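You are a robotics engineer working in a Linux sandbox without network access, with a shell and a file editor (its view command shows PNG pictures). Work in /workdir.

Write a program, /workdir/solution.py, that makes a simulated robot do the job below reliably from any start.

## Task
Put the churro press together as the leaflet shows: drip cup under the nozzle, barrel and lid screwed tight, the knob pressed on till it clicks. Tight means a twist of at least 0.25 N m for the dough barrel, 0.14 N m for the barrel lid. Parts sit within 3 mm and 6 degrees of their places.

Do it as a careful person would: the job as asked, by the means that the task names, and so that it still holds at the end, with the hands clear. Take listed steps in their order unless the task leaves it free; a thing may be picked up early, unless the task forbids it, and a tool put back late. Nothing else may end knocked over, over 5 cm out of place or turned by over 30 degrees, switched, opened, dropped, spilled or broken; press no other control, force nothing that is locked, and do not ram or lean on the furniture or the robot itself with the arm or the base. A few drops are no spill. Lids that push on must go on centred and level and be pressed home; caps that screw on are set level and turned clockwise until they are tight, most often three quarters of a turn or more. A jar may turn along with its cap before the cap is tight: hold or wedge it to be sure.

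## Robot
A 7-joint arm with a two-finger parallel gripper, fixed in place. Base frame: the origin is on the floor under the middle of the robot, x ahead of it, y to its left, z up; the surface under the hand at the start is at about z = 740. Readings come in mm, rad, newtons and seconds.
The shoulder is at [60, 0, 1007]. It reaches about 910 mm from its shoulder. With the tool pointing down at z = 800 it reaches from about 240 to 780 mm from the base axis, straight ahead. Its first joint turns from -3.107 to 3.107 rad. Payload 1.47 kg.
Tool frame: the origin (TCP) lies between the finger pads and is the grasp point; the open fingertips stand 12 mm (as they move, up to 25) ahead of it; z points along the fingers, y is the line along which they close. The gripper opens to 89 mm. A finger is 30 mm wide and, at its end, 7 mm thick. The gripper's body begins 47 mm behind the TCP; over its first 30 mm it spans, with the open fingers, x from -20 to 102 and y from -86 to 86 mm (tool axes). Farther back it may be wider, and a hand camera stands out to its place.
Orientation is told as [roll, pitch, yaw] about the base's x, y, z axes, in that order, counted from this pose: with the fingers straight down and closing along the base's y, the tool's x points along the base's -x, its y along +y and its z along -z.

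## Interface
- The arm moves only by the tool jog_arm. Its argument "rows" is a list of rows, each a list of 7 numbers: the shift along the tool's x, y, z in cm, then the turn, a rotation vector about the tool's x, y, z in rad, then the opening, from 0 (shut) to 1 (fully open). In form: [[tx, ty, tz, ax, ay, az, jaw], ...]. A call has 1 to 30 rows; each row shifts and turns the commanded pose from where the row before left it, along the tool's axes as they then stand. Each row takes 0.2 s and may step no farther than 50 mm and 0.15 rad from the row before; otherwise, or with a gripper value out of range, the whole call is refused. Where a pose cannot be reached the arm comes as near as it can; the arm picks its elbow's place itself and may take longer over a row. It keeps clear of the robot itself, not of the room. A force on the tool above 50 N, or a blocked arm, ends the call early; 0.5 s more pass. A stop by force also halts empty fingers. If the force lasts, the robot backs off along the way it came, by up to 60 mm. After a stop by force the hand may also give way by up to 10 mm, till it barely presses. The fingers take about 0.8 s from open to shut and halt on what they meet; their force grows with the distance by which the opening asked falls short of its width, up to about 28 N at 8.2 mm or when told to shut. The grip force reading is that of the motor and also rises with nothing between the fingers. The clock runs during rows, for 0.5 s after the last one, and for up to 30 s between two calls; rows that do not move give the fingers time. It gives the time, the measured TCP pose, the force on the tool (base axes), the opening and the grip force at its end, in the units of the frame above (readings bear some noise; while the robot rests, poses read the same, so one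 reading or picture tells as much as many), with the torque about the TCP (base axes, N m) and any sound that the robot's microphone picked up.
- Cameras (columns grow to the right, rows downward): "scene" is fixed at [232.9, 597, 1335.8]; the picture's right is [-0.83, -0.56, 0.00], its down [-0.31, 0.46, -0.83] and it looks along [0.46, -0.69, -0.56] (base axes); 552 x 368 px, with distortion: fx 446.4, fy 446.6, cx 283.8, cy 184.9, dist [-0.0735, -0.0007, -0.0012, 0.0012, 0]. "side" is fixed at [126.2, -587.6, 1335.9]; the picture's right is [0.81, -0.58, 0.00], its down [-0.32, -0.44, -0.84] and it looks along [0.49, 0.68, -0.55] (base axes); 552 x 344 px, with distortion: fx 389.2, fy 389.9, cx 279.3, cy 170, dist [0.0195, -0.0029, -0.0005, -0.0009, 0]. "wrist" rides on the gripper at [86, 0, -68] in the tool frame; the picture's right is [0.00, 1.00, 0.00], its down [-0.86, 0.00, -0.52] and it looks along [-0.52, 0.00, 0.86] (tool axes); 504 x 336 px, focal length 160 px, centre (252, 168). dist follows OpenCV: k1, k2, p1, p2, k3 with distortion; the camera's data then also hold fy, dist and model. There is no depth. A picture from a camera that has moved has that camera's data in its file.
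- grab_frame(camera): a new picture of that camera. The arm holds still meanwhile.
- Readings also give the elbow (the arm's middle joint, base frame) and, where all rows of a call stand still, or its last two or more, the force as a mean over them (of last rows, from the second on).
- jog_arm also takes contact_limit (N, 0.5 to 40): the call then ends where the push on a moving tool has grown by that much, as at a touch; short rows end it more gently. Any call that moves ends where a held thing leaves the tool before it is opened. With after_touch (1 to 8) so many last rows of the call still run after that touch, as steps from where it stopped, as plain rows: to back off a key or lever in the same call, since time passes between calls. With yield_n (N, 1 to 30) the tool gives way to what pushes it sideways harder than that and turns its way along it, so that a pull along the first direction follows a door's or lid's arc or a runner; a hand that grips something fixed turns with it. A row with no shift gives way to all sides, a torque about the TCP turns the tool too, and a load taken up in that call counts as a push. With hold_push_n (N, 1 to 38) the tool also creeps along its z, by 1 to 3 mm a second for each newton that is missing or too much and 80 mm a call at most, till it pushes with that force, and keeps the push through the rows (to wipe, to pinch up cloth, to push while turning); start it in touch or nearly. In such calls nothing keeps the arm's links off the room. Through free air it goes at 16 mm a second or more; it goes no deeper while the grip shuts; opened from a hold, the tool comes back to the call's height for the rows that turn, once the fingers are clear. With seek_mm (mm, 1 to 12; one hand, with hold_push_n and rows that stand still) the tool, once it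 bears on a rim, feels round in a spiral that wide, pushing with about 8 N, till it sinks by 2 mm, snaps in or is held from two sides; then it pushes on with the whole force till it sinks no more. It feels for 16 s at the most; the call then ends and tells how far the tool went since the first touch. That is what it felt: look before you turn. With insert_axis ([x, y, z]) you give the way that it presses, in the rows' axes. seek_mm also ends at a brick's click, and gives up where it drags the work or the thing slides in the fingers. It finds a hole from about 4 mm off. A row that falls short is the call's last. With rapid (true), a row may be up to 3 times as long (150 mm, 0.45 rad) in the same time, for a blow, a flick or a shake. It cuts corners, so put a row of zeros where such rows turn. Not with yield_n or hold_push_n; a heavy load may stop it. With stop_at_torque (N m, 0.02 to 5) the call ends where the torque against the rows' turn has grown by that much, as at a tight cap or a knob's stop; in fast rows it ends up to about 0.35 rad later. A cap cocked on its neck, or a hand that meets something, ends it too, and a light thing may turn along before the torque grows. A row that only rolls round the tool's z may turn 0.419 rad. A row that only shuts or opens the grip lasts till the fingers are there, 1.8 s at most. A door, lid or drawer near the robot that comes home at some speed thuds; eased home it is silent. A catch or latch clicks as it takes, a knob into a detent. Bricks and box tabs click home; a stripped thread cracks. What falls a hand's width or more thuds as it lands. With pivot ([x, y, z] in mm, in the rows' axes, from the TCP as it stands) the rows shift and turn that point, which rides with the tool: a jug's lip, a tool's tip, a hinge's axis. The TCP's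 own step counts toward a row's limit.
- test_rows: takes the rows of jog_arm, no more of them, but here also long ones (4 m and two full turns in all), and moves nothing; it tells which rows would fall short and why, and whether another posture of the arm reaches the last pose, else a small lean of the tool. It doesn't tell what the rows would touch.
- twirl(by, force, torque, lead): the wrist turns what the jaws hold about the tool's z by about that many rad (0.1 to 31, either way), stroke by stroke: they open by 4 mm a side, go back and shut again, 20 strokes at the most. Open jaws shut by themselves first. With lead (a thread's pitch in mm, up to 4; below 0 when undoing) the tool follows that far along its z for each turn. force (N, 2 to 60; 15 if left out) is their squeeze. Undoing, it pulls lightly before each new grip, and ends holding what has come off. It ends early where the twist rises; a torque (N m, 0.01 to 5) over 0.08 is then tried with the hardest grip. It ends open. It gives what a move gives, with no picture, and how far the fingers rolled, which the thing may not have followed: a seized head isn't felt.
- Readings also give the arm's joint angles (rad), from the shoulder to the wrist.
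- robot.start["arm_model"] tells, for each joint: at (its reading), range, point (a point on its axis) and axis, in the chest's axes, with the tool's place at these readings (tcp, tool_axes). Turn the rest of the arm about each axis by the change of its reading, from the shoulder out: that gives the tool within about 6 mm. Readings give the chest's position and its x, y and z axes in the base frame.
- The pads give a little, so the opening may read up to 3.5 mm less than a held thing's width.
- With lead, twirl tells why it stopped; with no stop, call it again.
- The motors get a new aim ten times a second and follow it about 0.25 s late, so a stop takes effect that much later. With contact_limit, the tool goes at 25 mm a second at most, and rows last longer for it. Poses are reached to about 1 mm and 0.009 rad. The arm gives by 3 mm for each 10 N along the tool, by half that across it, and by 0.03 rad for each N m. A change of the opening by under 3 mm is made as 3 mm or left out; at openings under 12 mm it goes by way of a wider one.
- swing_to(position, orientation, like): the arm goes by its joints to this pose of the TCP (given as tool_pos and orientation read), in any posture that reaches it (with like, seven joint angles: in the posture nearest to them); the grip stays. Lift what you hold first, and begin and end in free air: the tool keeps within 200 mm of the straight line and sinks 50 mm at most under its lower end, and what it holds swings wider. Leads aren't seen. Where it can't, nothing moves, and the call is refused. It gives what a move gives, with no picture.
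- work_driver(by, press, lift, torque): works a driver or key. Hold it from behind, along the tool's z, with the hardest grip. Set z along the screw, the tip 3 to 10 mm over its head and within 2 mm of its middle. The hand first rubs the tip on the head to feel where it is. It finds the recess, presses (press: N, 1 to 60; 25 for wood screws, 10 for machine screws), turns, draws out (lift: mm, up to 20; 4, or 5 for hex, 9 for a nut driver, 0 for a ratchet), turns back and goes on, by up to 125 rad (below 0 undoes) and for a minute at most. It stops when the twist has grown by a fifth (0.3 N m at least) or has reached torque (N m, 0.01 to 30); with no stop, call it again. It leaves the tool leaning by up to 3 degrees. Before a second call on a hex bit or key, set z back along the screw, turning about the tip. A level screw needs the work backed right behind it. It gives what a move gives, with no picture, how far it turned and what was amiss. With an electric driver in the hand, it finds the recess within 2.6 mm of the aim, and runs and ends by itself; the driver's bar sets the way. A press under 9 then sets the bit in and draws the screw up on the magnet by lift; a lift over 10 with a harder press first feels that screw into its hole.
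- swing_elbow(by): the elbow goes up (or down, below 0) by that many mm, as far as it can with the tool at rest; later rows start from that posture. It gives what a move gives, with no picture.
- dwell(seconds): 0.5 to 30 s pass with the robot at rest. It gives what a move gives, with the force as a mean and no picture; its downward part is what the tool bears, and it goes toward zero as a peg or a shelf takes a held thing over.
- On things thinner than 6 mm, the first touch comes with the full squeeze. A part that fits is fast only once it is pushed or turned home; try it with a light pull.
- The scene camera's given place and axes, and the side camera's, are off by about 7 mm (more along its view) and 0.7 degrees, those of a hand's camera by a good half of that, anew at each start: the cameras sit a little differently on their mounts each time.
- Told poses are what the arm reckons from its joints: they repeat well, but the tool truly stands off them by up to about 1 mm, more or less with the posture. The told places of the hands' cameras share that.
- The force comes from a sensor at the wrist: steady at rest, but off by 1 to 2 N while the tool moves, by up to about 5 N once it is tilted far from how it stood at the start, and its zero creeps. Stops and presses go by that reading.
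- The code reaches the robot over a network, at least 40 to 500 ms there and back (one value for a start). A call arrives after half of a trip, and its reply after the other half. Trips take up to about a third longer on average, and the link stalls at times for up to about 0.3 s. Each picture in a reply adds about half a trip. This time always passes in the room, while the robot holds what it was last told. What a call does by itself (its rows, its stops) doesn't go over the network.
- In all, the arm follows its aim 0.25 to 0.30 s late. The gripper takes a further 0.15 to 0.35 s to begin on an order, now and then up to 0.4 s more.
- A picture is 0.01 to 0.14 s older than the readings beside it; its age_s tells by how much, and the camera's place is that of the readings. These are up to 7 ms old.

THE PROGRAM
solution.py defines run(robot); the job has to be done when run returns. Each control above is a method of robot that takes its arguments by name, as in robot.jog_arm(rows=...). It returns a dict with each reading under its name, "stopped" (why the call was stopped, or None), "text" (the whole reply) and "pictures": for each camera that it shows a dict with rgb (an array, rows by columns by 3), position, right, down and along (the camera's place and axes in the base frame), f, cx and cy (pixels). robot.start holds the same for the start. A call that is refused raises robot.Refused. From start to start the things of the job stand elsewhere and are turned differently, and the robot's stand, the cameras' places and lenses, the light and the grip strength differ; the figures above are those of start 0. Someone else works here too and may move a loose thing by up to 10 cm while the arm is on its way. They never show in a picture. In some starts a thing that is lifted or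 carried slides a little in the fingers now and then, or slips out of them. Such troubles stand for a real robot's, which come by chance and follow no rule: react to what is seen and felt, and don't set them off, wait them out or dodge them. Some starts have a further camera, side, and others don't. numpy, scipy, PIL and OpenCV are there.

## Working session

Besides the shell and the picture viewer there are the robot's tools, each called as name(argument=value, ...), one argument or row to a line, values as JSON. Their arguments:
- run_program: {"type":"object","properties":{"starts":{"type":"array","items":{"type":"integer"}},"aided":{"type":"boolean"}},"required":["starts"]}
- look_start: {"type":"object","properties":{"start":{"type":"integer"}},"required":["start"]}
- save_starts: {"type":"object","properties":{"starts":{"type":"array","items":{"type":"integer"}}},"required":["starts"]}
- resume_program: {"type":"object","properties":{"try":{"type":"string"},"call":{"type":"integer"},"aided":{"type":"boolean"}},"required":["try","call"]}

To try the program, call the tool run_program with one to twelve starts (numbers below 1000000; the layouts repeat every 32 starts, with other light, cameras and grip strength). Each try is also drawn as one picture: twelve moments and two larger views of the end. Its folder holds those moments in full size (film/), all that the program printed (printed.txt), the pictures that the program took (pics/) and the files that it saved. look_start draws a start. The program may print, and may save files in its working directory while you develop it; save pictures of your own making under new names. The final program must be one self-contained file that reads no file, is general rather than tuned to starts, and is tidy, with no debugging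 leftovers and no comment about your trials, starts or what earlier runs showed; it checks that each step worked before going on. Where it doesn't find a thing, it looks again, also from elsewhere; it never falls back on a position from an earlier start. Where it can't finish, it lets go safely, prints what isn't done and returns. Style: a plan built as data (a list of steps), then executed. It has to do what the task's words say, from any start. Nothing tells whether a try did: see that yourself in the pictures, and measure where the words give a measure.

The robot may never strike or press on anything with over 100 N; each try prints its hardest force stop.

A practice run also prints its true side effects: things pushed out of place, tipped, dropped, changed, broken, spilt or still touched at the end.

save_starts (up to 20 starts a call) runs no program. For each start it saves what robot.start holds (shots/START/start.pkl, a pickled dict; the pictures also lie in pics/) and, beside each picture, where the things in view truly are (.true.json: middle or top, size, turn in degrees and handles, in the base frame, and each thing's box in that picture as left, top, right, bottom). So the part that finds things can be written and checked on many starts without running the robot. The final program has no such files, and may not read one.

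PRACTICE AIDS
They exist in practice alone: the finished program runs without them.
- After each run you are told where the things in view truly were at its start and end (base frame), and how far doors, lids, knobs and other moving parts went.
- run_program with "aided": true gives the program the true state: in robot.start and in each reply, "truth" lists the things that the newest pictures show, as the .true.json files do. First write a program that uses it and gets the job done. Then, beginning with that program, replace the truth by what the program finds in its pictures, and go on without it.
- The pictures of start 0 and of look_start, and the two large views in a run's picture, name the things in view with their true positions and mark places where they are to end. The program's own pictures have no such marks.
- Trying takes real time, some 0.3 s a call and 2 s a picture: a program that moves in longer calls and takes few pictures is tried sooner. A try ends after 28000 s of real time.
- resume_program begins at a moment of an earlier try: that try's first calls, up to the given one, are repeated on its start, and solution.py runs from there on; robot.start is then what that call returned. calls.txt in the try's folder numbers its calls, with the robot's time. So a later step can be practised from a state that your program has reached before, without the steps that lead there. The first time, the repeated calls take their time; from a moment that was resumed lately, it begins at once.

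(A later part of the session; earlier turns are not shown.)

```bash
cd /workdir; cat dev/src/5_job.py
```

```text
# ------------------------------------------------------------------ what is where

@dataclass(frozen=True)
class Part:
    """A part of the press."""
    name: str
    shape: Shape
    width: float            # where it is gripped
    hold: float             # height of the fingertips over its underside
    waist: float            # height over its underside at which it is gripped when it has fallen over
    home: float             # height of its underside over the table, in the finished press
    entry: float            # the same, where it begins to meet what it goes into or over
    guide: str = "stand"    # the thing that it is lined up with
    play: float = 2.0       # how far short of its place it may be let go
    squeeze: float = 0.0    # the opening asked for when gripping
    torque: float = 0.0     # N m, for a part that is screwed on
    fitted: Shape = None    # how it looks in the press, if some of it is hidden there


WORK_AREA = ((380, -560), (860, 560))
ALOFT = Stance(np.array([470.0, 0.0, 1150.0]), 0.0)
MOUNT_DOUBT = np.diag([2, 2, 2, 1, 1, 0.5])


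def top_of(things):
    return max(thing.skin()[:, 2].max() for thing in things)


class Scene:
    """What is known of the things on the table, and how the hand gets about among them to look."""

    def __init__(self, robot, parts):
        self.arm, self.sight = Arm(robot), Sight()
        self.stand = Thing("stand", STAND)
        self.things = {part.name: Thing(part.name, part.shape) for part in parts} | {"stand": self.stand}
        self.trays, self.leaflet = [], None
        self.background = []    # the first views of the table, with the loose things painted out
        self.doubted = set()    # the things that may have fallen and were not yet seen from close by
        self.barred = []        # the places where such a thing seemed to be, but wasn't
        self.measured = False   # whether the stand was measured from close by since it last moved
        self.mounted = []       # the things that were seen in their places on the stand
        self.placed = None      # the thing that was put there last, till it is seen in its place
        self.held = None        # the thing in the fingers...
        self.grip = None        # ...and its pose in the tool frame
        self.misread = None     # by how much the pictures show it too high

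    def known(self):
        return [thing for thing in self.things.values() if thing.pose is not None]

    def obstacles(self):
        return self.known() + self.trays + [self.leaflet] * bool(self.leaflet)

    def press(self):
        """The stand and all that is on it."""
        return [self.stand, *self.mounted] + [self.placed] * bool(self.placed)

    def loose(self):
        return [thing for thing in self.things.values() if thing not in (self.held, *self.press())]

    def floor(self, places):
        """The height of the table at some places, or of the tray's floor or the stand's plate that lies there."""
        heights = np.full(np.shape(places)[:-1], TABLE)
        for base, height in [(tray, TRAY_FLOOR) for tray in self.trays] + [(self.stand, STAND.solids[0].top)]:
            (low, high), spot = base.shape.solids[0].spans[:, :2], base.pose.local(places)[..., :2]
            heights = np.where(((spot > low) & (spot < high)).all(-1), TABLE + height, heights)
        return heights

    def gap_under(self, thing):
        """How far a thing hovers over all that could bear it; below 0 if it is sunk into something."""
        skin = thing.skin()
        gaps = [other.distance(skin).min() for other in self.obstacles() if other.name != thing.name]
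        sunk = (skin[:, 2] - self.floor(skin)).min()
        return min(*gaps, sunk if sunk > -3 else np.quantile(skin[:, 2] - self.floor(skin), 0.1))

    # ---- keeping clear

    def outline(self, opening):
        """Points all over the hand, in the tool frame."""
        return np.vstack([solid.skin() for solid in (*HAND_BODY, *fingers(opening))])

    def clearance(self, stances, opening, ignore=()):
        """For each stance, how near the arm, the hand and what it holds come to anything else."""
        points = self.outline(opening)
        if self.held:
            points = np.vstack([points, self.grip(self.held.shape.skin())])
        cloud = np.stack([np.vstack([stance.frame(points), stance.arm_line()]) for stance in stances])
        gaps = np.full(cloud.shape[:2], 100.0)
        margin = np.where(np.arange(cloud.shape[1]) < len(points), 0, ARM_RADIUS)
        for thing in self.obstacles():
            if thing is not self.held and thing not in ignore:
                skin, reach = thing.skin(), 40 + margin[:, None]
                near = ((cloud > skin.min(0) - reach) & (cloud < skin.max(0) + reach)).all(-1)
                gaps[near] = np.minimum(gaps[near], thing.distance(cloud[near]))
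        return (gaps - margin).min(1).clip(max=40)

    def first_clear(self, stances, opening):
        """The first of some stances that can be reached and leaves good room."""
        for stance in stances:
            if stance.reachable() and self.clearance([stance], opening)[0] > 12:
                return stance
        raise Setback("there is no room for the hand")

    def roomiest(self, options, opening, ignore=(), facing=0.0, least=1.0):
        """Of lists of stances, a reachable one that leaves most room, leaning little and facing outward if it can."""
        rated = []
        for stances in options:
            if all(stance.reachable() for stance in stances):
                room, first = self.clearance(stances, opening, ignore).min(), stances[0]
                awkward = 3 * abs(first.facing - azimuth(first.p) - facing) + 30 * abs(first.lean)
                rated.append((min(room, 22) - awkward - 50 * (room < least), room, stances))
        _, room, stances = max(rated, key=lambda entry: entry[0], default=(0, 0, None))
        if room < least:
            raise Setback("there is no room for the hand")
        return stances

    def routes(self, start, goal):
        """Ways from one stance to another, as lists of corners, the simplest first."""
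        safe = TABLE
        if not self.held and length((goal.p - start.p)[:2]) > 70:
            # Things may have been moved, so the empty hand keeps above all of them.
            safe = max(TABLE + PLUNGER.height, *(top_of([thing]) for thing in self.known()), TABLE) + 40
        if min(start.p[2], goal.p[2]) > safe - 5:
            yield [goal]
        lowest = max(start.p[2], goal.p[2], safe)
        heights = np.arange(lowest, max(lowest + 1, 1150), 25)
        for out, back, height, inward in product((0, 70), (0, 70), heights, (0, 80)):
            ends = [self.away_from_press(start, out), self.away_from_press(goal, back)]
            over = [end.moved((height - end.p[2]) * UP).drawn_in() for end in ends]
            middle = over[0].toward(over[1], 0.5)
            yield [ends[0], over[0], *[middle.moved(-inward * heading(azimuth(middle.p)))] * bool(inward),
                   over[1], *ends[1:] * bool(back), goal]

    def away_from_press(self, stance, by):
        if self.stand.pose is None:
            return stance
        outward = (stance.p - self.stand.pose.p) * (1, 1, 0)
        return stance.moved(by * outward / max(length(outward), 1))

    def travel(self, goal, opening=None):
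        """Goes to a stance, putting the arm's posture right first if need be."""
        self.straighten_arm()
        self.go(goal, opening)

    def straighten_arm(self):
        """Unwinds the arm, if it is wound up, with the hand high over everything."""
        if not self.arm.wound_up():
            return
        for _ in range(4):
            with suppress(Setback):
                self.go(self.arm.stance.moved((ALOFT.p[2] - self.arm.tool.p[2]) * UP).drawn_in())
            if self.arm.tool.p[2] > ALOFT.p[2] - 40:
                return self.arm.unwind(ALOFT)

    def go(self, goal, opening=None):
        """Goes to a stance by the lowest way that keeps clear of everything."""
        start = self.arm.stance
        widest = max(self.arm.opening, opening or 0)
        ends = self.clearance([start, goal], widest)
        if ends[1] < 0:
            raise Setback("there is no room for the hand")
        wanted = min(18, *ends) - 2
        room, route = -np.inf, None
        for corners in self.routes(start, goal):
            path = [stance for a, b in zip([start] + corners, corners) for stance in a.path(b, 14)]
            if min(stance.slack() for stance in path) > min(4, start.slack() - 1):
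                gap = self.clearance(path, widest).min()
                if gap > room + 1 or gap >= wanted:
                    room, route = gap, corners
                if gap >= wanted:
                    break
        if room < min(wanted, 4):
            raise Setback("there is no clear way")
        for corner in route:
            if corner is goal and opening:
                self.arm.jaw = opening
            if corner is goal or len(self.arm.stance.path(corner, 3)) > 1:
                self.arm.move(corner, 30.0 if self.held else 45.0)

    def rise(self, by):
        self.arm.move(self.arm.stance.moved(by * UP).drawn_in(), 12.0)

    # ---- looking

    def look(self):
        view = self.arm.look()
        if self.held:
            self.held.pose = view.tool @ self.grip
        return view

    def overview(self, x=570.0):
        """Three pictures that cover the table."""
        views = []
        for y in sorted((-190.0, 0.0, 190.0), reverse=self.arm.tool.p[1] > 0):
            self.travel(self.first_clear([Stance(np.array([x, y, z]), 0.0, 0.34) for z in (985, 1050)], WIDE), WIDE)
            view = self.look()
            view.earlier = next((first for first in self.background if length(first.told.p - view.told.p) < 6), None)
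            views.append(view)
        return views

    def find_trays(self, views):
        self.trays = [Thing("tray", TRAY, pose) for pose in self.sight.guesses(views, TRAY, TABLE, WORK_AREA, 2)]
        self.sight.fit(views, {tray: ON_LEVEL for tray in self.trays}, reaches=WIDE_REACHES)
        self.sight.balance(views, self.trays)

    def find(self, things, views=None):
        """Searches the whole table for things, looking again from elsewhere while any is missing.

        They are expected upright in the given views, and anyhow in new ones. Those that plainly stand
        upright are taken first, so that no other is mistaken for them.
        """
        for x in (570.0, 480.0, 620.0):
            fallen, views = not views, views or self.overview(x)
            self.find_trays(views)
            for thing in things:
                thing.pose = None
            self.doubted |= set(things if fallen else ())
            for terms in ((False, PLAIN), (fallen, LIKELY if fallen else SURE)):
                things = [thing for thing in things
                          if not self.sight.search(views, thing, self.known(), WORK_AREA, *terms, self.barred)]
            if not things:
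                return
            views = None
        self.barred = []

    def examine(self, thing):
        """Looks at a loose thing from three sides to tell how it lies; forgets its place if it isn't there."""
        middle, top, views = thing.middle, top_of([thing]), []
        lowest = 55 + length((thing.skin() - middle)[:, :2]).max()
        for side in (-1.3, 0, 1.3):
            facings = azimuth(middle) + side + np.array([0, -0.6, 0.6])
            stances = [Stance(np.r_[middle[:2], top + lowest + lift] - back * heading(facing), facing).drawn_in()
                       for lift, back, facing in product((0, 60, 140, 220), (25, -25), facings)]
            self.travel(self.first_clear(stances, WIDE), WIDE)
            views.append(self.look())
        self.doubted.discard(thing)
        if not self.sight.study(views, thing, self.known(), self.gap_under):
            thing.pose, self.barred = None, self.barred + [middle]

    def refresh(self, view):
        """Checks on the loose things in a view; searches for those that are no longer where they were."""
        lost = [thing for thing in self.loose() if thing.pose is not None and self.in_plain_view(view, thing)
                and not self.sight.confirm([view], thing, self.known(), sure=LIKELY)]
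        if lost:
            self.find(lost)

    def in_plain_view(self, view, thing):
        points = thing.pose(thing.shape.solids[0].face())
        near = length(thing.pose.p - view.told.p) < 360
        return near and self.sight.visible(view, thing, points, self.known()).mean() > 0.7

    def ground(self, view, thing):
        """One picture tells height poorly, so a thing seen at about the height of its support is set right on it."""
        bottom = thing.skin()[:, 2].min()
        gap = min((self.floor(thing.middle) - bottom, TABLE + thing.shape.rest - bottom), key=abs)
        if abs(gap) < 3:
            thing.pose = Frame(thing.pose.p + gap * UP, thing.pose.R)
            self.sight.fit([view], {thing: ON_LEVEL}, self.known())

    def track_press(self, views, close=False):
        """Checks that the stand is where it was, as one body with its parts; only close views refine its pose."""
        before, solids = self.stand.pose, STAND.solids
        for thing in self.mounted:
            seat = before.inverse() @ thing.pose
            solids += tuple(Mapped(solid, seat.R, seat.p) for solid in thing.shape.solids)
        body = Thing("press", replace(STAND, solids=solids, shiny=True), before)
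        others = [thing for thing in self.known() if thing not in (self.stand, *self.mounted)]
        nearby = before.p[:2] - 130, before.p[:2] + 130
        if not (self.sight.confirm(views, body, others) or self.sight.search(views, body, others, nearby)):
            if self.sight.support(views, body, others) > 0.11 and self.measured:
                return
            self.measured = False
            raise Setback("the stand is not where it was")
        moved = length((body.pose.p - before.p)[:2]) > 9 or abs(wrap(body.pose.yaw - before.yaw)) > 0.07
        if moved or close:
            self.shift_press(Frame.upright((*body.pose.p[:2], TABLE), body.pose.yaw))
        if moved:
            self.measured = False
            raise Setback("the stand has moved")

    def shift_press(self, pose):
        change = pose @ self.stand.pose.inverse()
        for thing in self.press():
            thing.pose = change @ thing.pose


# ------------------------------------------------------------------ picking up and putting down

LEANS = (0.0, 0.12, 0.24, 0.36, 0.5)
ANY_LEAN = (-0.5, -0.25, 0.0, 0.25, 0.5, 0.7)


class Cramped(Setback):
    """A part lies where the hand can't take it as it should."""


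class Handling(Scene):
    """Takes things in the fingers and lets go of them."""

    def grasps(self, part, leans):
        """The ways to take an upright part from above: for each, the stances at the grasp and over it."""
        thing = self.things[part.name]
< truncated lines 304-680 >
...pe, thing
        for side, sure in ((0, SURE), (1.2, SURE), (-1.2, LIKELY)):
            thing.pose = Frame.upright(self.seat(part), yaw)
            views.append(self.overlook(part, side))
            thing.pose = Frame.upright(self.seat(part), yaw)
            seen = self.sight.confirm(views, thing, self.known(), freedom, shifts if side else shifts[:1], sure)
            if seen and self.sits(part, part.home):
                top = thing.pose(part.shape.height * UP)
                thing.pose = Frame.upright(np.r_[top[:2], TABLE + part.home], thing.pose.yaw)
                self.sight.fit(views, {thing: ON_LEVEL}, self.known())
                return True
        if not seen:
            thing.shape, thing.pose, self.placed = part.shape, None, None
        return False

    def sits(self, part, height):
        """Whether the part was last seen straight on the press's axis, at a height."""
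        pose = self.things[part.name].pose
        miss = pose.p - self.seat(part, height)
        askew = abs(wrap(pose.yaw - self.stand.pose.yaw - PI / 2, PI)) if part.shape.period else 0
        return length(miss[:2]) < 4 and -4.5 < miss[2] < 2.8 and max(pose.tilt, askew) < 0.08

    def check(self, part):
        if not self.inspect(part):
            raise Setback(f"the {part.name} is not in its place")
        self.mounted, self.placed = self.mounted + [self.placed], None

    def take_off(self, part):
        """Treats a part that sits amiss on the press as a loose one, to be picked up again."""
        self.things[part.name].shape, self.placed = part.shape, None

    def recover(self, part):
        """After a setback: gets the hand clear and finds out where the stand and the part are now."""
        thing = self.things[part.name] if part else None
        dropped = self.held and not self.still_held(part)
        if dropped:
            self.held = None
        if not self.held:
            self.arm.grip(self.arm.opening + 14)
        self.straighten_arm()
        self.rise(30)
        if self.stand.pose is None:
            return
        near = dropped and length((thing.pose.p - self.stand.pose.p)[:2]) < 130
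        if dropped:
            thing.pose = None
        self.doubted |= {other for other in self.loose() if other.fallen}
        self.measure_stand()
        if near or self.placed:
            self.inspect(part)
        if self.held and not (self.measure_grip(self.look()) and self.carrying(self.seat(part), 0.0).lean ** 2 < 0.4):
            self.put_down(self.arm.stance.lean)

    # ---- the cup

    def cup_way(self, part, side, leans):
        """Stances to set the cup down on the plate, then to push it in; side 1 has the camera toward the collar."""
        stand = self.stand.pose
        facing = azimuth(stand.p) + wrap(stand.yaw + PI * (side > 0) - azimuth(stand.p))
        tips = stand((60, 0, part.home + part.hold + 15 * leans[0]))
        way = [Stance.putting((0, 0, fingertip(part.width)), tips, facing, leans[0])]
        for away, lean in zip((95, 58, 25.5), leans[1:]):
            way.append(Stance.putting((15 * side, 0, fingertip(20)), stand((away, 0, part.home + 12)), facing, lean))
        return way

    def cup_style(self, part):
        """The one of CUP_STYLES that leaves the hand most room; None if none will do."""
        cup, rated = self.things[part.name], []
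        for style in CUP_STYLES:
            way = self.cup_way(part, *style)
            if all(stance.reachable() for stance in way):
                tight = min(*self.clearance(way[:1], part.width + 12, [cup]), *self.clearance(way[1:], 20, [cup]))
                room = self.clearance(way, part.width + 12, [self.stand, cup]).min()
                if tight > 2.5 and room > 7:
                    rated.append((tight + min(room, 20), style))
        return max(rated, default=(0, None))[1]

    def workable(self, part):
        """Whether the arm gets at the top of the press and at the cup's way in."""
        top = self.stand.pose.p + 295 * UP
        return Stance(top, azimuth(top)).reachable() and self.cup_style(part) is not None

    def shortest_slide(self, part):
        """The least shift of the stand, clear of other things, after which it is workable."""
        stand, origin = self.stand, self.stand.pose
        obstacles = [thing for thing in self.obstacles() if thing is not stand]
        skin = origin(STAND.skin())
        gap = min(8, *(thing.distance(skin).min() for thing in obstacles)) - 1
        try:
            for way, angle in product(np.arange(15, 200, 5), sorted(np.arange(-7, 9) * PI / 8, key=abs)):
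                shift = -way * heading(azimuth(origin.p) + angle)
                swept = skin + np.linspace(0, 1, 6)[:, None, None] * shift
                stand.pose = Frame(origin.p + shift * (1 - 6 / way), origin.R)
                if min(thing.distance(swept).min() for thing in obstacles) >= gap and self.workable(part):
                    return shift
            raise Setback("there is no place for the stand within reach")
        finally:
            stand.pose = origin

    def make_room(self, part):
        """Slides the stand by its collar, as little as will do, if the arm can't do the work where it stands."""
        if self.workable(part):
            return
        if self.held:
            self.put_down(self.arm.stance.lean)
        shift, origin = self.shortest_slide(part), self.stand.pose
        grasps = [Stance(origin(88 * UP), origin.yaw + PI / 2 + PI * turns) for turns in range(-2, 2)]
        grasp, hover = self.roomiest([[grasp, grasp.moved(35 * UP)] for grasp in grasps], WIDE, [self.stand])
        self.travel(hover, WIDE)
        self.track_press([self.look()])
        self.measured = False
        if self.arm.feel(grasp.p - self.arm.tool.p, 4.0, 5.0):
            raise Setback("the fingers met something over the collar")
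        self.arm.grip(0)
        if abs(self.arm.opening - 2 * STAND.solids[1].radius) > 3:
            raise Setback("the fingers did not close on the collar")
        self.arm.move(self.arm.stance.moved(shift + 1.5 * UP), 3.0)
        self.arm.grip(WIDE)
        self.shift_press(Frame(origin.p + shift, origin.R))
        self.rise(45)
        self.measure_stand()
        if not self.workable(part):
            raise Setback("the stand is still out of reach")

    def set_on_plate(self, part, way):
        """Fetches the cup and sets it down in front of the rails."""
        self.take_off(part)
        if not self.held:
            self.pick(part, [way[0].lean])
        for height in (STAND.height + 10, part.home + 22):
            self.travel(self.carrying(self.stand.pose((74, 0, height)), way[0].facing))
            self.look_at_work()
        self.arm.move(self.carrying(self.stand.pose((60, 0, part.home + 5)), way[0].facing), 8.0)
        self.arm.feel(-5.5 * UP, 1.2)
        self.release(part, 12)
        self.arm.move(way[1], 8.0)

    def push_cup(self, way, beyond):
        """Pushes the cup along the rails with the fingertips, so far beyond the end of its way."""
        front, tips = self.stand.pose.R[:, 0], (0, 0, fingertip(20))
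        self.arm.grip(20)
        self.travel(way[1])
        try:
            self.arm.move(way[2], 5.0)
            self.arm.move(way[2].toward(way[3], 0.7), 4.0)
            self.arm.settle(way[3].moved(6 * front), tips)
            self.arm.feel(way[3].frame(tips) - beyond * front - self.arm.tool(tips), 1.0, 3.0)
        finally:
            self.arm.move(way[2], 10.0)

    def slide_in(self, part):
        """Slides the cup under the collar; it can't be pulled back from there, so it is eased up to its place."""
        self.make_room(part)
        cup, way, beyond = self.things[part.name], self.cup_way(part, *self.cup_style(part)), 0.8
        if not (self.placed and abs(self.stand.pose.local(cup.pose.p)[1]) < 6):
            self.set_on_plate(part, way)
        for _ in range(3):
            self.push_cup(way, beyond)
            self.inspect(part)
            short = self.stand.pose.local(cup.pose.p)[0] if self.placed else 0
            if short < 1.6:
                break
            beyond += min(short - 0.7, 2.5)
        self.check(part)

    # ---- the parts on the press's axis

    def drop_in(self, part):
        """Lets a flat part go in the mouth of the collar, with the fingertips just over the rim."""
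        if not self.placed:
            self.present(part)
            tips = self.arm.tool((0, 0, fingertip(self.arm.opening)))[2] - 15 * abs(self.arm.stance.lean)
            self.arm.feel((COLLAR_TOP + 0.7 - tips) * UP, 1.2)
            self.release(part, part.width + 9 - self.arm.opening)
            self.rise(20)
        elif not self.sits(part, part.home):
            self.coax(part)
        self.check(part)

    def coax(self, part):
        """Nudges a flat part that hangs on the collar's rim into the mouth, then taps it down."""
        axis, off = self.seat(part, 0), (self.placed.pose.p - self.seat(part)) * (1, 1, 0)
        facing = azimuth(axis) + wrap(np.arctan2(off[1], off[0]) + PI / 2 - azimuth(axis), PI)
        over = Stance.putting((0, 0, fingertip(18)), axis + (STAND.height + 30) * UP, facing)
        self.arm.grip(18)
        if length(off) > 3:
            outward = off / length(off)
            self.travel(over.moved((length(off) + 50) * outward))
            self.arm.feel(-29 * UP, 2.0)
            self.arm.feel(-(length(off) + 9) * outward, 1.5)
            self.rise(29)
        for quarter in (0, -np.sign(facing - azimuth(axis)) * PI / 2):
            self.travel(replace(over, facing=facing + quarter))
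            self.arm.feel((part.home + part.shape.height - STAND.height - 30) * UP, 2.0, 3.0)
            self.arm.move(replace(over, facing=facing + quarter), 10.0)

    def lower_in(self, part):
        """Lowers a part all the way to its place and lets go."""
        if not (self.placed and self.sits(part, part.home)):
            self.take_off(part)
            self.present(part)
            self.insert(part, part.home)
            self.release(part, 18)
            self.rise_clear()
        self.check(part)

    def screw_on(self, part):
        """Sets a part level on its thread and turns it till it is tight."""
        if not (self.placed and any(self.sits(part, part.home + up) for up in np.linspace(0, THREAD_DEPTH, 3))):
            self.take_off(part)
            self.present(part)
            self.insert(part, part.home + THREAD_DEPTH)
            self.release(part, 12)
            tips = self.seat(part, self.placed.pose.p[2] - TABLE + max(part.hold, 8))
            level = Stance.putting((0, 0, fingertip(part.width)), tips, self.arm.stance.facing)
        else:
            tips = self.seat(part, self.placed.pose.p[2] - TABLE + max(part.hold, 8))
            level = Stance.putting((0, 0, fingertip(part.width)), tips, azimuth(tips))
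            self.travel(level.moved(55 * UP).drawn_in(), part.width + 14)
        self.arm.move(level, 5.0)
        self.arm.settle(level)
        tight = self.arm.tighten(part.torque, THREAD_PITCH)
        self.rise_clear()
        if not tight:
            raise Setback(f"the {part.name} did not come tight")
        self.check(part)

    def snap_on(self, part):
        """Sets the knob on the rod and presses it with the shut fingers till it clicks."""
        if not (self.placed and self.sits(part, part.home + 1)):
            self.take_off(part)
            self.present(part)
            self.arm.clicked = False
            self.insert(part, part.home + 2)
            self.release(part, 16)
            self.rise_clear()
        if not self.arm.clicked:
            top = self.seat(part, part.home + 2 + part.shape.height)
            stance = Stance.putting((0, 0, fingertip(0)), top + 6 * UP, azimuth(top))
            self.arm.grip(0)
            self.travel(stance)
            self.arm.settle(stance)
            if self.arm.feel(-13 * UP, 1.2) and self.arm.tool.p[2] < stance.p[2] - 2.5:
                self.arm.press_till_click(48)
            self.arm.move(stance.moved(6 * UP), 6.0)
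        if not self.arm.clicked:
            raise Setback(f"the {part.name} did not click")
        self.check(part)

    def withdraw(self):
        """Puts down what the hand still holds and takes it well away from the press."""
        if self.held:
            self.put_down(self.arm.stance.lean)
        self.travel(Stance(np.array([480.0, 0.0, 1060.0]), 0.0), WIDE)


# ------------------------------------------------------------------ the plan

@dataclass(frozen=True)
class Step:
    what: str
    skill: object
    part: Part = None


TRIES = 6
PLAN = [
    Step("find the parts", Job.survey),
    Step("measure the stand", Job.measure_stand),
    Step("slide the drip cup under the collar", Job.slide_in,
         Part("drip cup", CUP, width=56, hold=2.5, waist=11, home=14, entry=14, fitted=SHADED_CUP)),
    Step("put the star nozzle into the collar", Job.drop_in,
         Part("star nozzle", NOZZLE, width=49, hold=8, waist=15, home=60, entry=94)),
    Step("lay the sealing ring on the nozzle", Job.drop_in,
         Part("sealing ring", RING, width=49, hold=-0.7, waist=3, home=78, entry=94, squeeze=37.5, fitted=SUNK_RING)),
    Step("screw the dough barrel tight", Job.screw_on,
         Part("dough barrel", BARREL, width=49, hold=78, waist=55, home=84, entry=94, torque=0.35)),
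    Step("put the plunger into the barrel", Job.lower_in,
         Part("plunger", PLUNGER, width=10, hold=118, waist=62, home=84, entry=194, guide="dough barrel", play=9,
              fitted=ROD)),
    Step("screw the barrel lid tight", Job.screw_on,
         Part("barrel lid", LID, width=58, hold=2.5, waist=9.5, home=183.5, entry=250, guide="dough barrel",
              torque=0.2)),
    Step("put the cross handle on the rod", Job.lower_in,
         Part("cross handle", HANDLE, width=22, hold=2.5, waist=9, home=224, entry=250, guide="barrel lid", play=8)),
    Step("press the top knob on till it clicks", Job.snap_on,
         Part("top knob", KNOB, width=26, hold=3, waist=15, home=242, entry=250, guide="cross handle")),
]


def carry_out(job, step, troubles):
    """Does a step, sorting things out and beginning it again after a setback; True once it has worked."""
    for attempt in range(TRIES):
        try:
            if attempt:
                job.recover(step.part)
            step.skill(job, *[step.part] * bool(step.part))
            return True
        except troubles as trouble:
            print(f"While trying to {step.what}: {trouble}")
    return False


def run(robot):
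    job, troubles = Job(robot, [step.part for step in PLAN if step.part]), (Setback, robot.Refused)
    for number, step in enumerate(PLAN):
        if not carry_out(job, step, troubles):
            print("Not done: " + "; ".join(left.what for left in PLAN[number:]))
            break
    try:
        job.withdraw()
    except troubles as trouble:
        print(f"While taking the hand away: {trouble}")
```

```bash
cd /workdir; sed -n 295,500p dev/src/5_job.py
```

```text
    """A part lies where the hand can't take it as it should."""


class Handling(Scene):
    """Takes things in the fingers and lets go of them."""

    def grasps(self, part, leans):
        """The ways to take an upright part from above: for each, the stances at the grasp and over it."""
        thing = self.things[part.name]
        facings = azimuth(thing.pose.p) + np.arange(-2.2, 2.21, 0.2)
        if part.shape.period:
            facings = thing.pose.yaw + PI * np.arange(-2, 3)
        elif part.shape is RING and abs(thing.pose.p[2] - TABLE - RING.rest) < 4:
            # It lies on two blocks that run across its tray; the fingertips pass outside them.
            tray = min(self.trays, key=lambda tray: length(tray.pose.p - thing.pose.p))
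            facings = tray.pose.yaw + PI / 2 + PI * np.arange(-2, 2)
        for facing, lean in product(facings, leans):
            tips = thing.pose.p + (part.hold + 15 * np.sin(abs(lean))) * UP
            grasp = Stance.putting((0, 0, fingertip(part.squeeze or part.width)), tips, facing, lean)
            yield [grasp, grasp.moved((part.shape.height - part.hold + 14) * UP)]

    def best_grasp(self, part, grasps):
        """The roomiest of some ways to take a part, and its opening, which is narrow if room is scarce."""
        for spare, least in ((22 if part.width < 50 else 14, 4), (9, 2)):
            with suppress(Setback):
                opening = part.width + spare
                return *self.roomiest(grasps(), opening, [self.things[part.name]], least=least), opening
        raise Cramped(f"there is no room to take the {part.name}")

    def take(self, part, grasps):
        """Goes to a part and grips it by the best of the ways that grasps() gives, unless it isn't seen there."""
        thing = self.things[part.name]
        for _ in range(3):
            grasp, hover, opening = self.best_grasp(part, grasps)
            if self.arm.tool.p[2] > 900 or length(self.arm.tool.p - hover.p) > 60:
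                above = replace(hover, lean=min(abs(hover.lean), 0.3))
                self.travel(self.first_clear([above.moved(max(0, height - hover.p[2]) * UP).drawn_in()
                                              for height in (945, 1050, 1120)], opening), opening)
                self.refresh(self.look())
                if thing.pose is None or thing in self.doubted:
                    return
                grasp, hover, opening = self.best_grasp(part, grasps)
            self.travel(hover, opening)
            before, view = thing.pose, self.look()
            if not self.sight.confirm([view], thing, self.known()):
                self.rise(70)
            elif length(thing.pose.p - before.p) < 6:
                self.ground(view, thing)
                change = thing.pose @ before.inverse()
                return self.clasp(part, Stance(change(grasp.p), grasp.facing + change.yaw, grasp.lean))
        self.doubted.add(thing)

    def clasp(self, part, grasp):
        """Goes down round a part, grips it and lifts it a little."""
        thing = self.things[part.name]
        self.arm.settle(grasp.moved((self.arm.tool.p[2] - grasp.p[2]) * UP))
        if self.arm.feel((grasp.p[2] - self.arm.tool.p[2]) * UP, 4.0, 5.0) and self.arm.tool.p[2] > grasp.p[2] + 3:
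            raise Setback(f"the fingers met something over the {part.name}")
        self.arm.settle(grasp)
        self.arm.grip(part.squeeze)
        if not part.squeeze and not self.spans(part):
            raise Setback(f"the fingers did not close on the {part.name}")
        if thing.fallen:
            self.doubted.add(thing)
        elif not part.shape.period:
            thing.pose = Frame.upright(thing.pose.p, grasp.facing)
        self.held, grip = thing, self.arm.tool.inverse() @ thing.pose
        self.grip = Frame(grip.p - grip(part.waist * UP) * (0, 1, 0), grip.R)
        self.misread = None
        self.rise(25)
        if not self.still_held(part):
            raise Setback(f"the {part.name} did not come up with the hand")
        if length(self.grip.p - grip.p) > 8 and thing not in self.doubted:
            self.arm.feel(-25 * UP, 2.0, 3.0)
            self.let_go(20)
            raise Setback(f"the {part.name} slid in the fingers")

    def pick(self, part, leans=LEANS):
        """Takes a part upright in the fingers, wherever it is and however it lies."""
        thing = self.things[part.name]
        for _ in range(12):
            if thing.pose is None:
                self.find([thing])
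            if thing.pose is None:
                raise Setback(f"the {part.name} is not found")
            if thing in self.doubted:
                self.examine(thing)
            elif thing.fallen:
                self.turn_up(part)
            else:
                thing.pose = Frame.upright(thing.middle - part.shape.height / 2 * UP, thing.pose.yaw)
                try:
                    self.take(part, lambda: self.grasps(part, leans))
                except Cramped:
                    self.bring_out(part)
                if self.held:
                    return
        raise Setback(f"the {part.name} can't be taken upright")

    def bring_out(self, part):
        """Moves a part from a cramped place to a free spot, taking it at any lean, by its very top or near an end."""
        shifts = [0 * UP, max(0, part.shape.height - 8 - part.hold) * UP]
        if part.shape.period:
            shifts += [way * self.things[part.name].pose.R[:, 0] for way in (-42, 42)]
        self.take(part, lambda: [[stance.moved(shift) for stance in stances]
                                 for stances, shift in product(self.grasps(part, ANY_LEAN), shifts)])
        if self.held:
            self.put_down(self.arm.stance.lean)

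    def spans(self, part):
        """Whether the shut fingers stand as far apart as the part is wide."""
        return -5 < self.arm.opening - part.width < 3

    def still_held(self, part):
        """Whether the fingers have the part: by their opening, or by a picture if they squash it."""
        seen = self.measure_grip(self.look())
        return seen if part.squeeze else self.spans(part)

    def measure_grip(self, view):
        """Finds how the held thing lies between the pads, where it may have slid or swung; False if it isn't seen."""
        x, y, z = view.tool.R.T
        pads = view.tool((0, 0, fingertip(self.arm.opening) - 5))
        nothing = np.zeros(3)
        swing = np.r_[np.cross(y, self.held.pose.p - pads) / 100, y]
        steady = np.array([np.r_[3 * np.cross(UP, y), nothing], np.r_[0.3 * y, nothing], np.zeros(6),
                           np.r_[nothing, 0.1 * x], 3 * swing, np.r_[nothing, 0.3 * z]])
        sliding = steady + np.diag([0, 0, 2, 0, 0, 0])
        seen = replace(self.held)
        if seen.shape.faint:
            sliding[0] = 0
        if seen.shape is RING:
            narrowing = np.diag([1, (self.arm.opening - 1.5) / (2 * RING.solids[0].radius), 1])
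            seen.shape = replace(RING, solids=(Mapped(RING.solids[0], narrowing),))
        if self.held in self.doubted:
            # A fallen part is held crosswise, which may hide what shows its colour.
            seen.shape = replace(seen.shape, shiny=True)
        others = [thing for thing in self.known() if thing is not self.held]
        slides = (0, 3, 6, 10, 14, 19, 25, 31) if seen.shape.height > 50 else (0, 3, 6, 10, 14)
        shifts = [-slid * UP for slid in slides] + [ahead * np.cross(UP, y) for ahead in (-5, 5)]
        if not self.sight.confirm([view], seen, others, sliding, shifts):
            return False
        # One picture tells a change of height better than the height itself, which is known from the pick.
        higher = seen.pose.p[2] - self.held.pose.p[2]
        if self.misread is None:
            self.misread = higher if higher > -1.8 and not seen.shape.faint else 0.0
        slid = self.misread - higher if self.misread - higher > (2.0 if seen.shape.faint else 1.1) else 0.0
        seen.pose = Frame(seen.pose.p - (higher + slid) * UP, seen.pose.R)
        self.sight.fit([view], {seen: steady}, others)
        self.held.pose, self.grip = seen.pose, view.tool.inverse() @ seen.pose
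        return True

    def carrying(self, place, facing):
        """The stance that holds the thing upright with its underside at a place."""
        axis = self.grip.R[:, 2]
        return Stance.putting(self.grip.p, place, facing, np.arctan2(axis[0], -axis[2]))

    def underside(self):
        """Height over the table of the held thing."""
        return self.arm.tool(self.grip.p)[2] - TABLE

    def let_go(self, by=12.0):
        self.held.pose, self.held = self.arm.tool @ self.grip, None
        self.arm.grip(self.arm.opening + by)

    def put_down(self, lean):
        """Sets the held thing on a free spot of the table, with the hand at a lean."""
        skin = self.grip(self.held.shape.skin())
        others = [thing for thing in self.obstacles() if thing is not self.held]
        spots = [np.array([x, y, TABLE]) for x in (470.0, 430.0) for y in np.arange(-300, 301, 100)]
        spots = sorted((spot for spot in spots if min(thing.distance(spot) for thing in others) > 55),
                       key=lambda spot: length(spot - self.arm.tool.p))
        options = []
        for spot, side in product(spots[:4], (0, -1.2, 1.2, -2, 2)):
            stance = Stance.putting(skin.mean(0), spot, azimuth(spot) + side, lean)
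            stance = stance.moved((TABLE + 4 - stance.frame(skin)[:, 2].min()) * UP)
            options.append([stance, stance.moved(60 * UP)])
        low, high = self.roomiest(options, self.arm.opening + 16)
        self.rise(length(skin).max() - 20)
        self.travel(high.moved(max(0, self.arm.tool.p[2] - high.p[2]) * UP))
        self.arm.move(high, 20.0)
        self.measure_grip(self.look())
        bottom = self.held.skin()[:, 2].min()
        self.arm.move(self.arm.stance.moved((TABLE + 6 - bottom) * UP), 10.0)
        self.arm.feel(-10 * UP, 1.2, 3.0)
        thing = self.held
        self.doubted.add(thing)
        self.let_go(16)
        self.rise(top_of([thing]) - self.arm.tool.p[2] + 60)

    def righting(self, part):
        """The level axes about which the fallen part can be turned toward upright, and by how much at one go."""
        pose = self.things[part.name].pose
        hinge = np.cross(pose.R[:, 2], UP)
        if length(hinge) < 0.2 and pose.tilt > PI / 2:
            return [heading(azimuth(pose.p) + angle) for angle in np.arange(0, PI, 0.4)], PI / 2
        if part.shape.period and abs(hinge @ pose.R[:, 0]) > 0.7 * length(hinge):
            # The fingers don't open as wide as the handle is long, so from its side it goes by way of its end.
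            return [pose.R[:, 2]], PI / 2
        return [hinge], pose.tilt if pose.tilt < 2 else pose.tilt - PI / 2

    def tipping_grasps(self, part, share):
        """The ways to take a fallen part such that the hand stays off the table, also after a share of its turn."""
        thing, hand = self.things[part.name], self.outline(part.width + 22)
        hinges, angle = self.righting(part)
        waists = [thing.pose((part.waist + way) * UP) for way in (0, -25, 25, 50)[:4 - share]
                  if not way or 25 < part.waist + way < part.shape.height - 25]
```

```bash
cd /workdir; sed -n 500,690p dev/src/5_job.py
```

```text
                  if not way or 25 < part.waist + way < part.shape.height - 25]
        skin = thing.skin()
        for depth, waist in product((12, 8, 4, 1, -4), waists):
            options = []
            for hinge, turns, lean in product(hinges, range(-2, 3), np.arange(-1.2, 1.21, 0.08)):
                facing = np.arctan2(hinge[1], hinge[0]) + PI / 2 + PI * turns
                grasp = Stance.putting((0, 0, fingertip(part.width) - depth), waist, facing, lean)
                after = replace(grasp, lean=lean + share * angle * (-1) ** turns)
                lowest = min(grasp.frame(hand)[:, 2].min() - self.floor(waist),
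                             after.frame(hand)[:, 2].min() - after.frame(grasp.frame.local(skin))[:, 2].min())
                stances = [grasp, grasp.moved((skin[:, 2].max() - waist[2] + depth + 22) * UP)]
                if (lowest > 1 and abs(after.lean) < 1.4 and all(stance.reachable() for stance in stances)
                        and thing.distance(grasp.frame(hand)).min() > 4
                        and self.clearance(stances, part.width + 22, [thing]).min() > 4):
                    options.append(stances)
            if options:
                return options
        return []

    def turn_up(self, part):
        """Sets a fallen part on a free spot, turned toward upright by up to a quarter turn if there is room to."""
        share = 1 if self.tipping_grasps(part, 1) else 0
        self.take(part, lambda: self.tipping_grasps(part, share))
        if self.held:
            hinges, angle = self.righting(part)
            lean = self.arm.stance.lean
            sense = np.sign(hinges[0] @ self.arm.tool.R[:, 1] if len(hinges) == 1 else 0.3 - lean)
            self.put_down(lean + share * sense * angle)


# ------------------------------------------------------------------ the steps of the work

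COLLAR_TOP = TABLE + STAND.height
THREAD_PITCH, THREAD_DEPTH = 3.0, 6.0
STRAIGHT = 0.04     # the most that a part may be tilted on its way in
# The hand has to lean to get under the collar: the side of the camera, and the leans along the cup's way.
CUP_STYLES = ((1, (0.3, 0.3, 0.3, 0.3)), (-1, (0.0, 0.15, -0.05, -0.27)), (-1, (0.0, 0.15, -0.05, -0.22)))


class Job(Handling):
    """The skills that the plan calls on. Each can be begun again after a setback."""

    def survey(self):
        """Finds everything, and on the way the true place of the camera on the hand."""
        self.arm.unwind(Stance(np.array([520.0, 0.0, 1020.0]), 0.0))
        views = self.overview()
        self.sight.find_mount(views)
        foot = self.sight.guesses(views, LEAFLET_FOOT, TABLE, ((650, -300), (950, 300)), 1)[0]
        self.leaflet = Thing("leaflet", LEAFLET, foot @ Frame(np.zeros(3), turn((0, LEAFLET_LEAN, 0))))
        self.find([self.stand, *sorted(self.loose(), key=lambda thing: -thing.shape.solids[0].skin().max())], views)
        if self.stand.pose is None:
            raise Setback("the stand is not found")
        self.sight.fit(views, {thing: RESTING for thing in self.known()}, mount=MOUNT_DOUBT)
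        self.find_trays(views)
        for view in views:
            self.sight.blot(view, [thing for thing in self.known() if thing is not self.stand])
        self.background = views

    def measure_stand(self):
        """Measures the stand from three sides, which also places the camera more exactly."""
        if self.measured:
            return
        top, views = np.r_[self.stand.pose.p[:2], top_of(self.press())], []
        for facing in azimuth(top) + np.array([-1.5, 0, 1.5]):
            over = Stance(top + 25 * heading(facing), facing)
            options = [[over.moved(lift * UP).drawn_in()] for lift in (52, 75, 100, 180)]
            self.travel(self.roomiest(options, self.arm.opening)[0])
            views.append(self.look())
            self.track_press(views[-1:], close=True)
        self.track_press(views, close=True)
        if len(self.press()) == 1:
            self.sight.fit(views, {self.stand: ON_LEVEL}, self.known(), mount=MOUNT_DOUBT)
        self.measured = True

    # ---- lining up and checking

    def seat(self, part, height=None):
        """The place on the press's axis, as the part's guide shows it, at a height over the table."""
        return np.r_[self.things[part.guide].pose.p[:2], TABLE + (part.home if height is None else height)]

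    def look_at_work(self):
        """Takes a picture and checks on the press in it, and on the thing in the fingers."""
        view = self.look()
        if not self.measure_grip(view):
            raise Setback(f"the {self.held.name} is not in the fingers as it should be")
        self.track_press([view])

    def present(self, part):
        """Fetches a part and lines it up just over its entry."""
        if self.held is None:
            tips = self.seat(part, part.entry + part.hold + 12)
            self.pick(part, [lean for lean in LEANS if Stance.putting(
                (0, 0, fingertip(part.width)), tips + 15 * lean * UP, azimuth(tips), lean).reachable()])
        facings = azimuth(self.stand.pose.p) + np.arange(-2, 2.1, 0.5)
        if part.shape.period:
            facings = self.stand.pose.yaw + PI / 2 + PI * np.arange(-2, 2)
        hover = self.roomiest([[self.carrying(self.seat(part, part.entry + 7), facing)] for facing in facings],
                              self.arm.opening, self.press())[0]
        aside = 18 * UP - 22 * heading(hover.facing) + 30 * heading(hover.facing + PI / 2) * bool(part.shape.period)
        self.travel(hover.moved(aside).drawn_in())
        self.look_at_work()
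        if part.shape.faint:
            self.gauge(part, hover.facing)
        self.arm.move(self.carrying(self.seat(part, part.entry + 7), hover.facing), 10.0)
        self.line_up(part, part.entry + 3)

    def gauge(self, part, facing):
        """Feels how far down the held part reaches, by touching the end of the rod beside its hole."""
        self.arm.move(self.carrying(self.seat(part, part.entry + 10) + 7 * heading(facing + PI / 2), facing), 8.0)
        if self.arm.feel(-16 * UP, 1.2, 2.5):
            pose = self.arm.tool @ self.grip
            line = pose(part.shape.height / 2 * UP) - (self.arm.tool @ self.arm.rigs[-1] @ self.sight.mount).p
            felt = pose.p + line / line[2] * (part.entry - self.underside())
            self.grip = self.arm.tool.inverse() @ Frame(felt, pose.R)
        self.rise(7)

    def line_up(self, part, height):
        """Puts the held part upright on the press's axis, at a height."""
        self.measure_grip(self.look())
        facing = self.arm.stance.facing
        if part.shape.period:
            facing += wrap(self.stand.pose.yaw + PI / 2 - self.held.pose.yaw, PI)
        self.arm.settle(self.carrying(self.seat(part, height), facing), self.grip.p, 0.6)

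    def lower(self, part, height):
        """Lowers the held part till it rests on something; True if it stands straight at about the given height."""
        for level, pace in ((part.entry - 6, 1.2), (height + 5, 4.0), (height - 3, 1.2)):
            level = max(level, height - 3)
            if self.underside() > level + 0.5 and self.arm.feel((level - self.underside()) * UP, pace):
                break
        if part.torque and self.underside() < height + 2.5:
            self.arm.press(6)
        if part.torque or self.underside() > height + part.play:
            self.measure_grip(self.look())
        return self.underside() < height + part.play and self.held.pose.tilt < STRAIGHT * part.play / 2

    def insert(self, part, height):
        """Lowers the held part to a height, feeling for the way in where it catches."""
        for spiral in (3, 5, 7, 7):
            if self.lower(part, height):
                return
            if self.held.pose.tilt < STRAIGHT:
                self.arm.press(8, seek_mm=spiral)
                if self.lower(part, height):
                    return
            self.rise(7)
            self.line_up(part, self.underside())
        raise Setback(f"the {part.name} does not go in")

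    def release(self, part, by):
        """Leaves the held part on the press."""
        self.placed = self.held
        self.let_go(by)
        self.placed.shape = part.fitted or part.shape

    def rise_clear(self):
        """Goes up till the fingertips are over the press."""
        self.rise(max(5, top_of(self.press()) + 8 - self.arm.tool((0, 0, fingertip(self.arm.opening)))[2]))

    def overlook(self, part, side):
        """A view of a part's place in the press: from above, or for the cup from in front or behind."""
        top = np.r_[self.stand.pose.p[:2], top_of(self.press()) + 42]
        spots, facings = ((-35, 0), (-35, 30)), azimuth(top) + side + np.arange(-1, 1.1, 0.5)
        if part.shape is CUP:
            spots = (78 - 20 * abs(side), -45 + 25 * abs(side)), (40, 0)
            facings = self.stand.pose.yaw + PI * np.arange(-2, 3)
        options = [[Stance(top + lift * UP + ahead * heading(facing), facing).drawn_in()]
                   for facing, (ahead, lift) in product(facings, spots)]
        self.travel(self.roomiest(options, WIDE, facing=side)[0], WIDE)
        view = self.look()
        self.track_press([view], close=part.shape is not CUP and not side)
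        return view

    def inspect(self, part):
        """Looks for a part on the press, from further sides unless it is seen in its place; True if it is there."""
        thing, views = self.things[part.name], []
        yaw = thing.pose.yaw if thing.pose and not part.shape.period else self.stand.pose.yaw + PI / 2
        freedom, shifts = np.diag([2, 2, 3, 3, 3, 3]), [up * UP for up in np.arange(0, part.entry - part.home + 6, 6)]
        if part.shape is CUP:
            freedom, shifts = ON_LEVEL, [way * self.stand.pose.R[:, 0] for way in range(0, 70, 8)]
        thing.shape, self.placed = part.fitted or part.shape, thing
        for side, sure in ((0, SURE), (1.2, SURE), (-1.2, LIKELY)):
            thing.pose = Frame.upright(self.seat(part), yaw)
            views.append(self.overlook(part, side))
            thing.pose = Frame.upright(self.seat(part), yaw)
            seen = self.sight.confirm(views, thing, self.known(), freedom, shifts if side else shifts[:1], sure)
            if seen and self.sits(part, part.home):
                top = thing.pose(part.shape.height * UP)
                thing.pose = Frame.upright(np.r_[top[:2], TABLE + part.home], thing.pose.yaw)
                self.sight.fit(views, {thing: ON_LEVEL}, self.known())
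                return True
```

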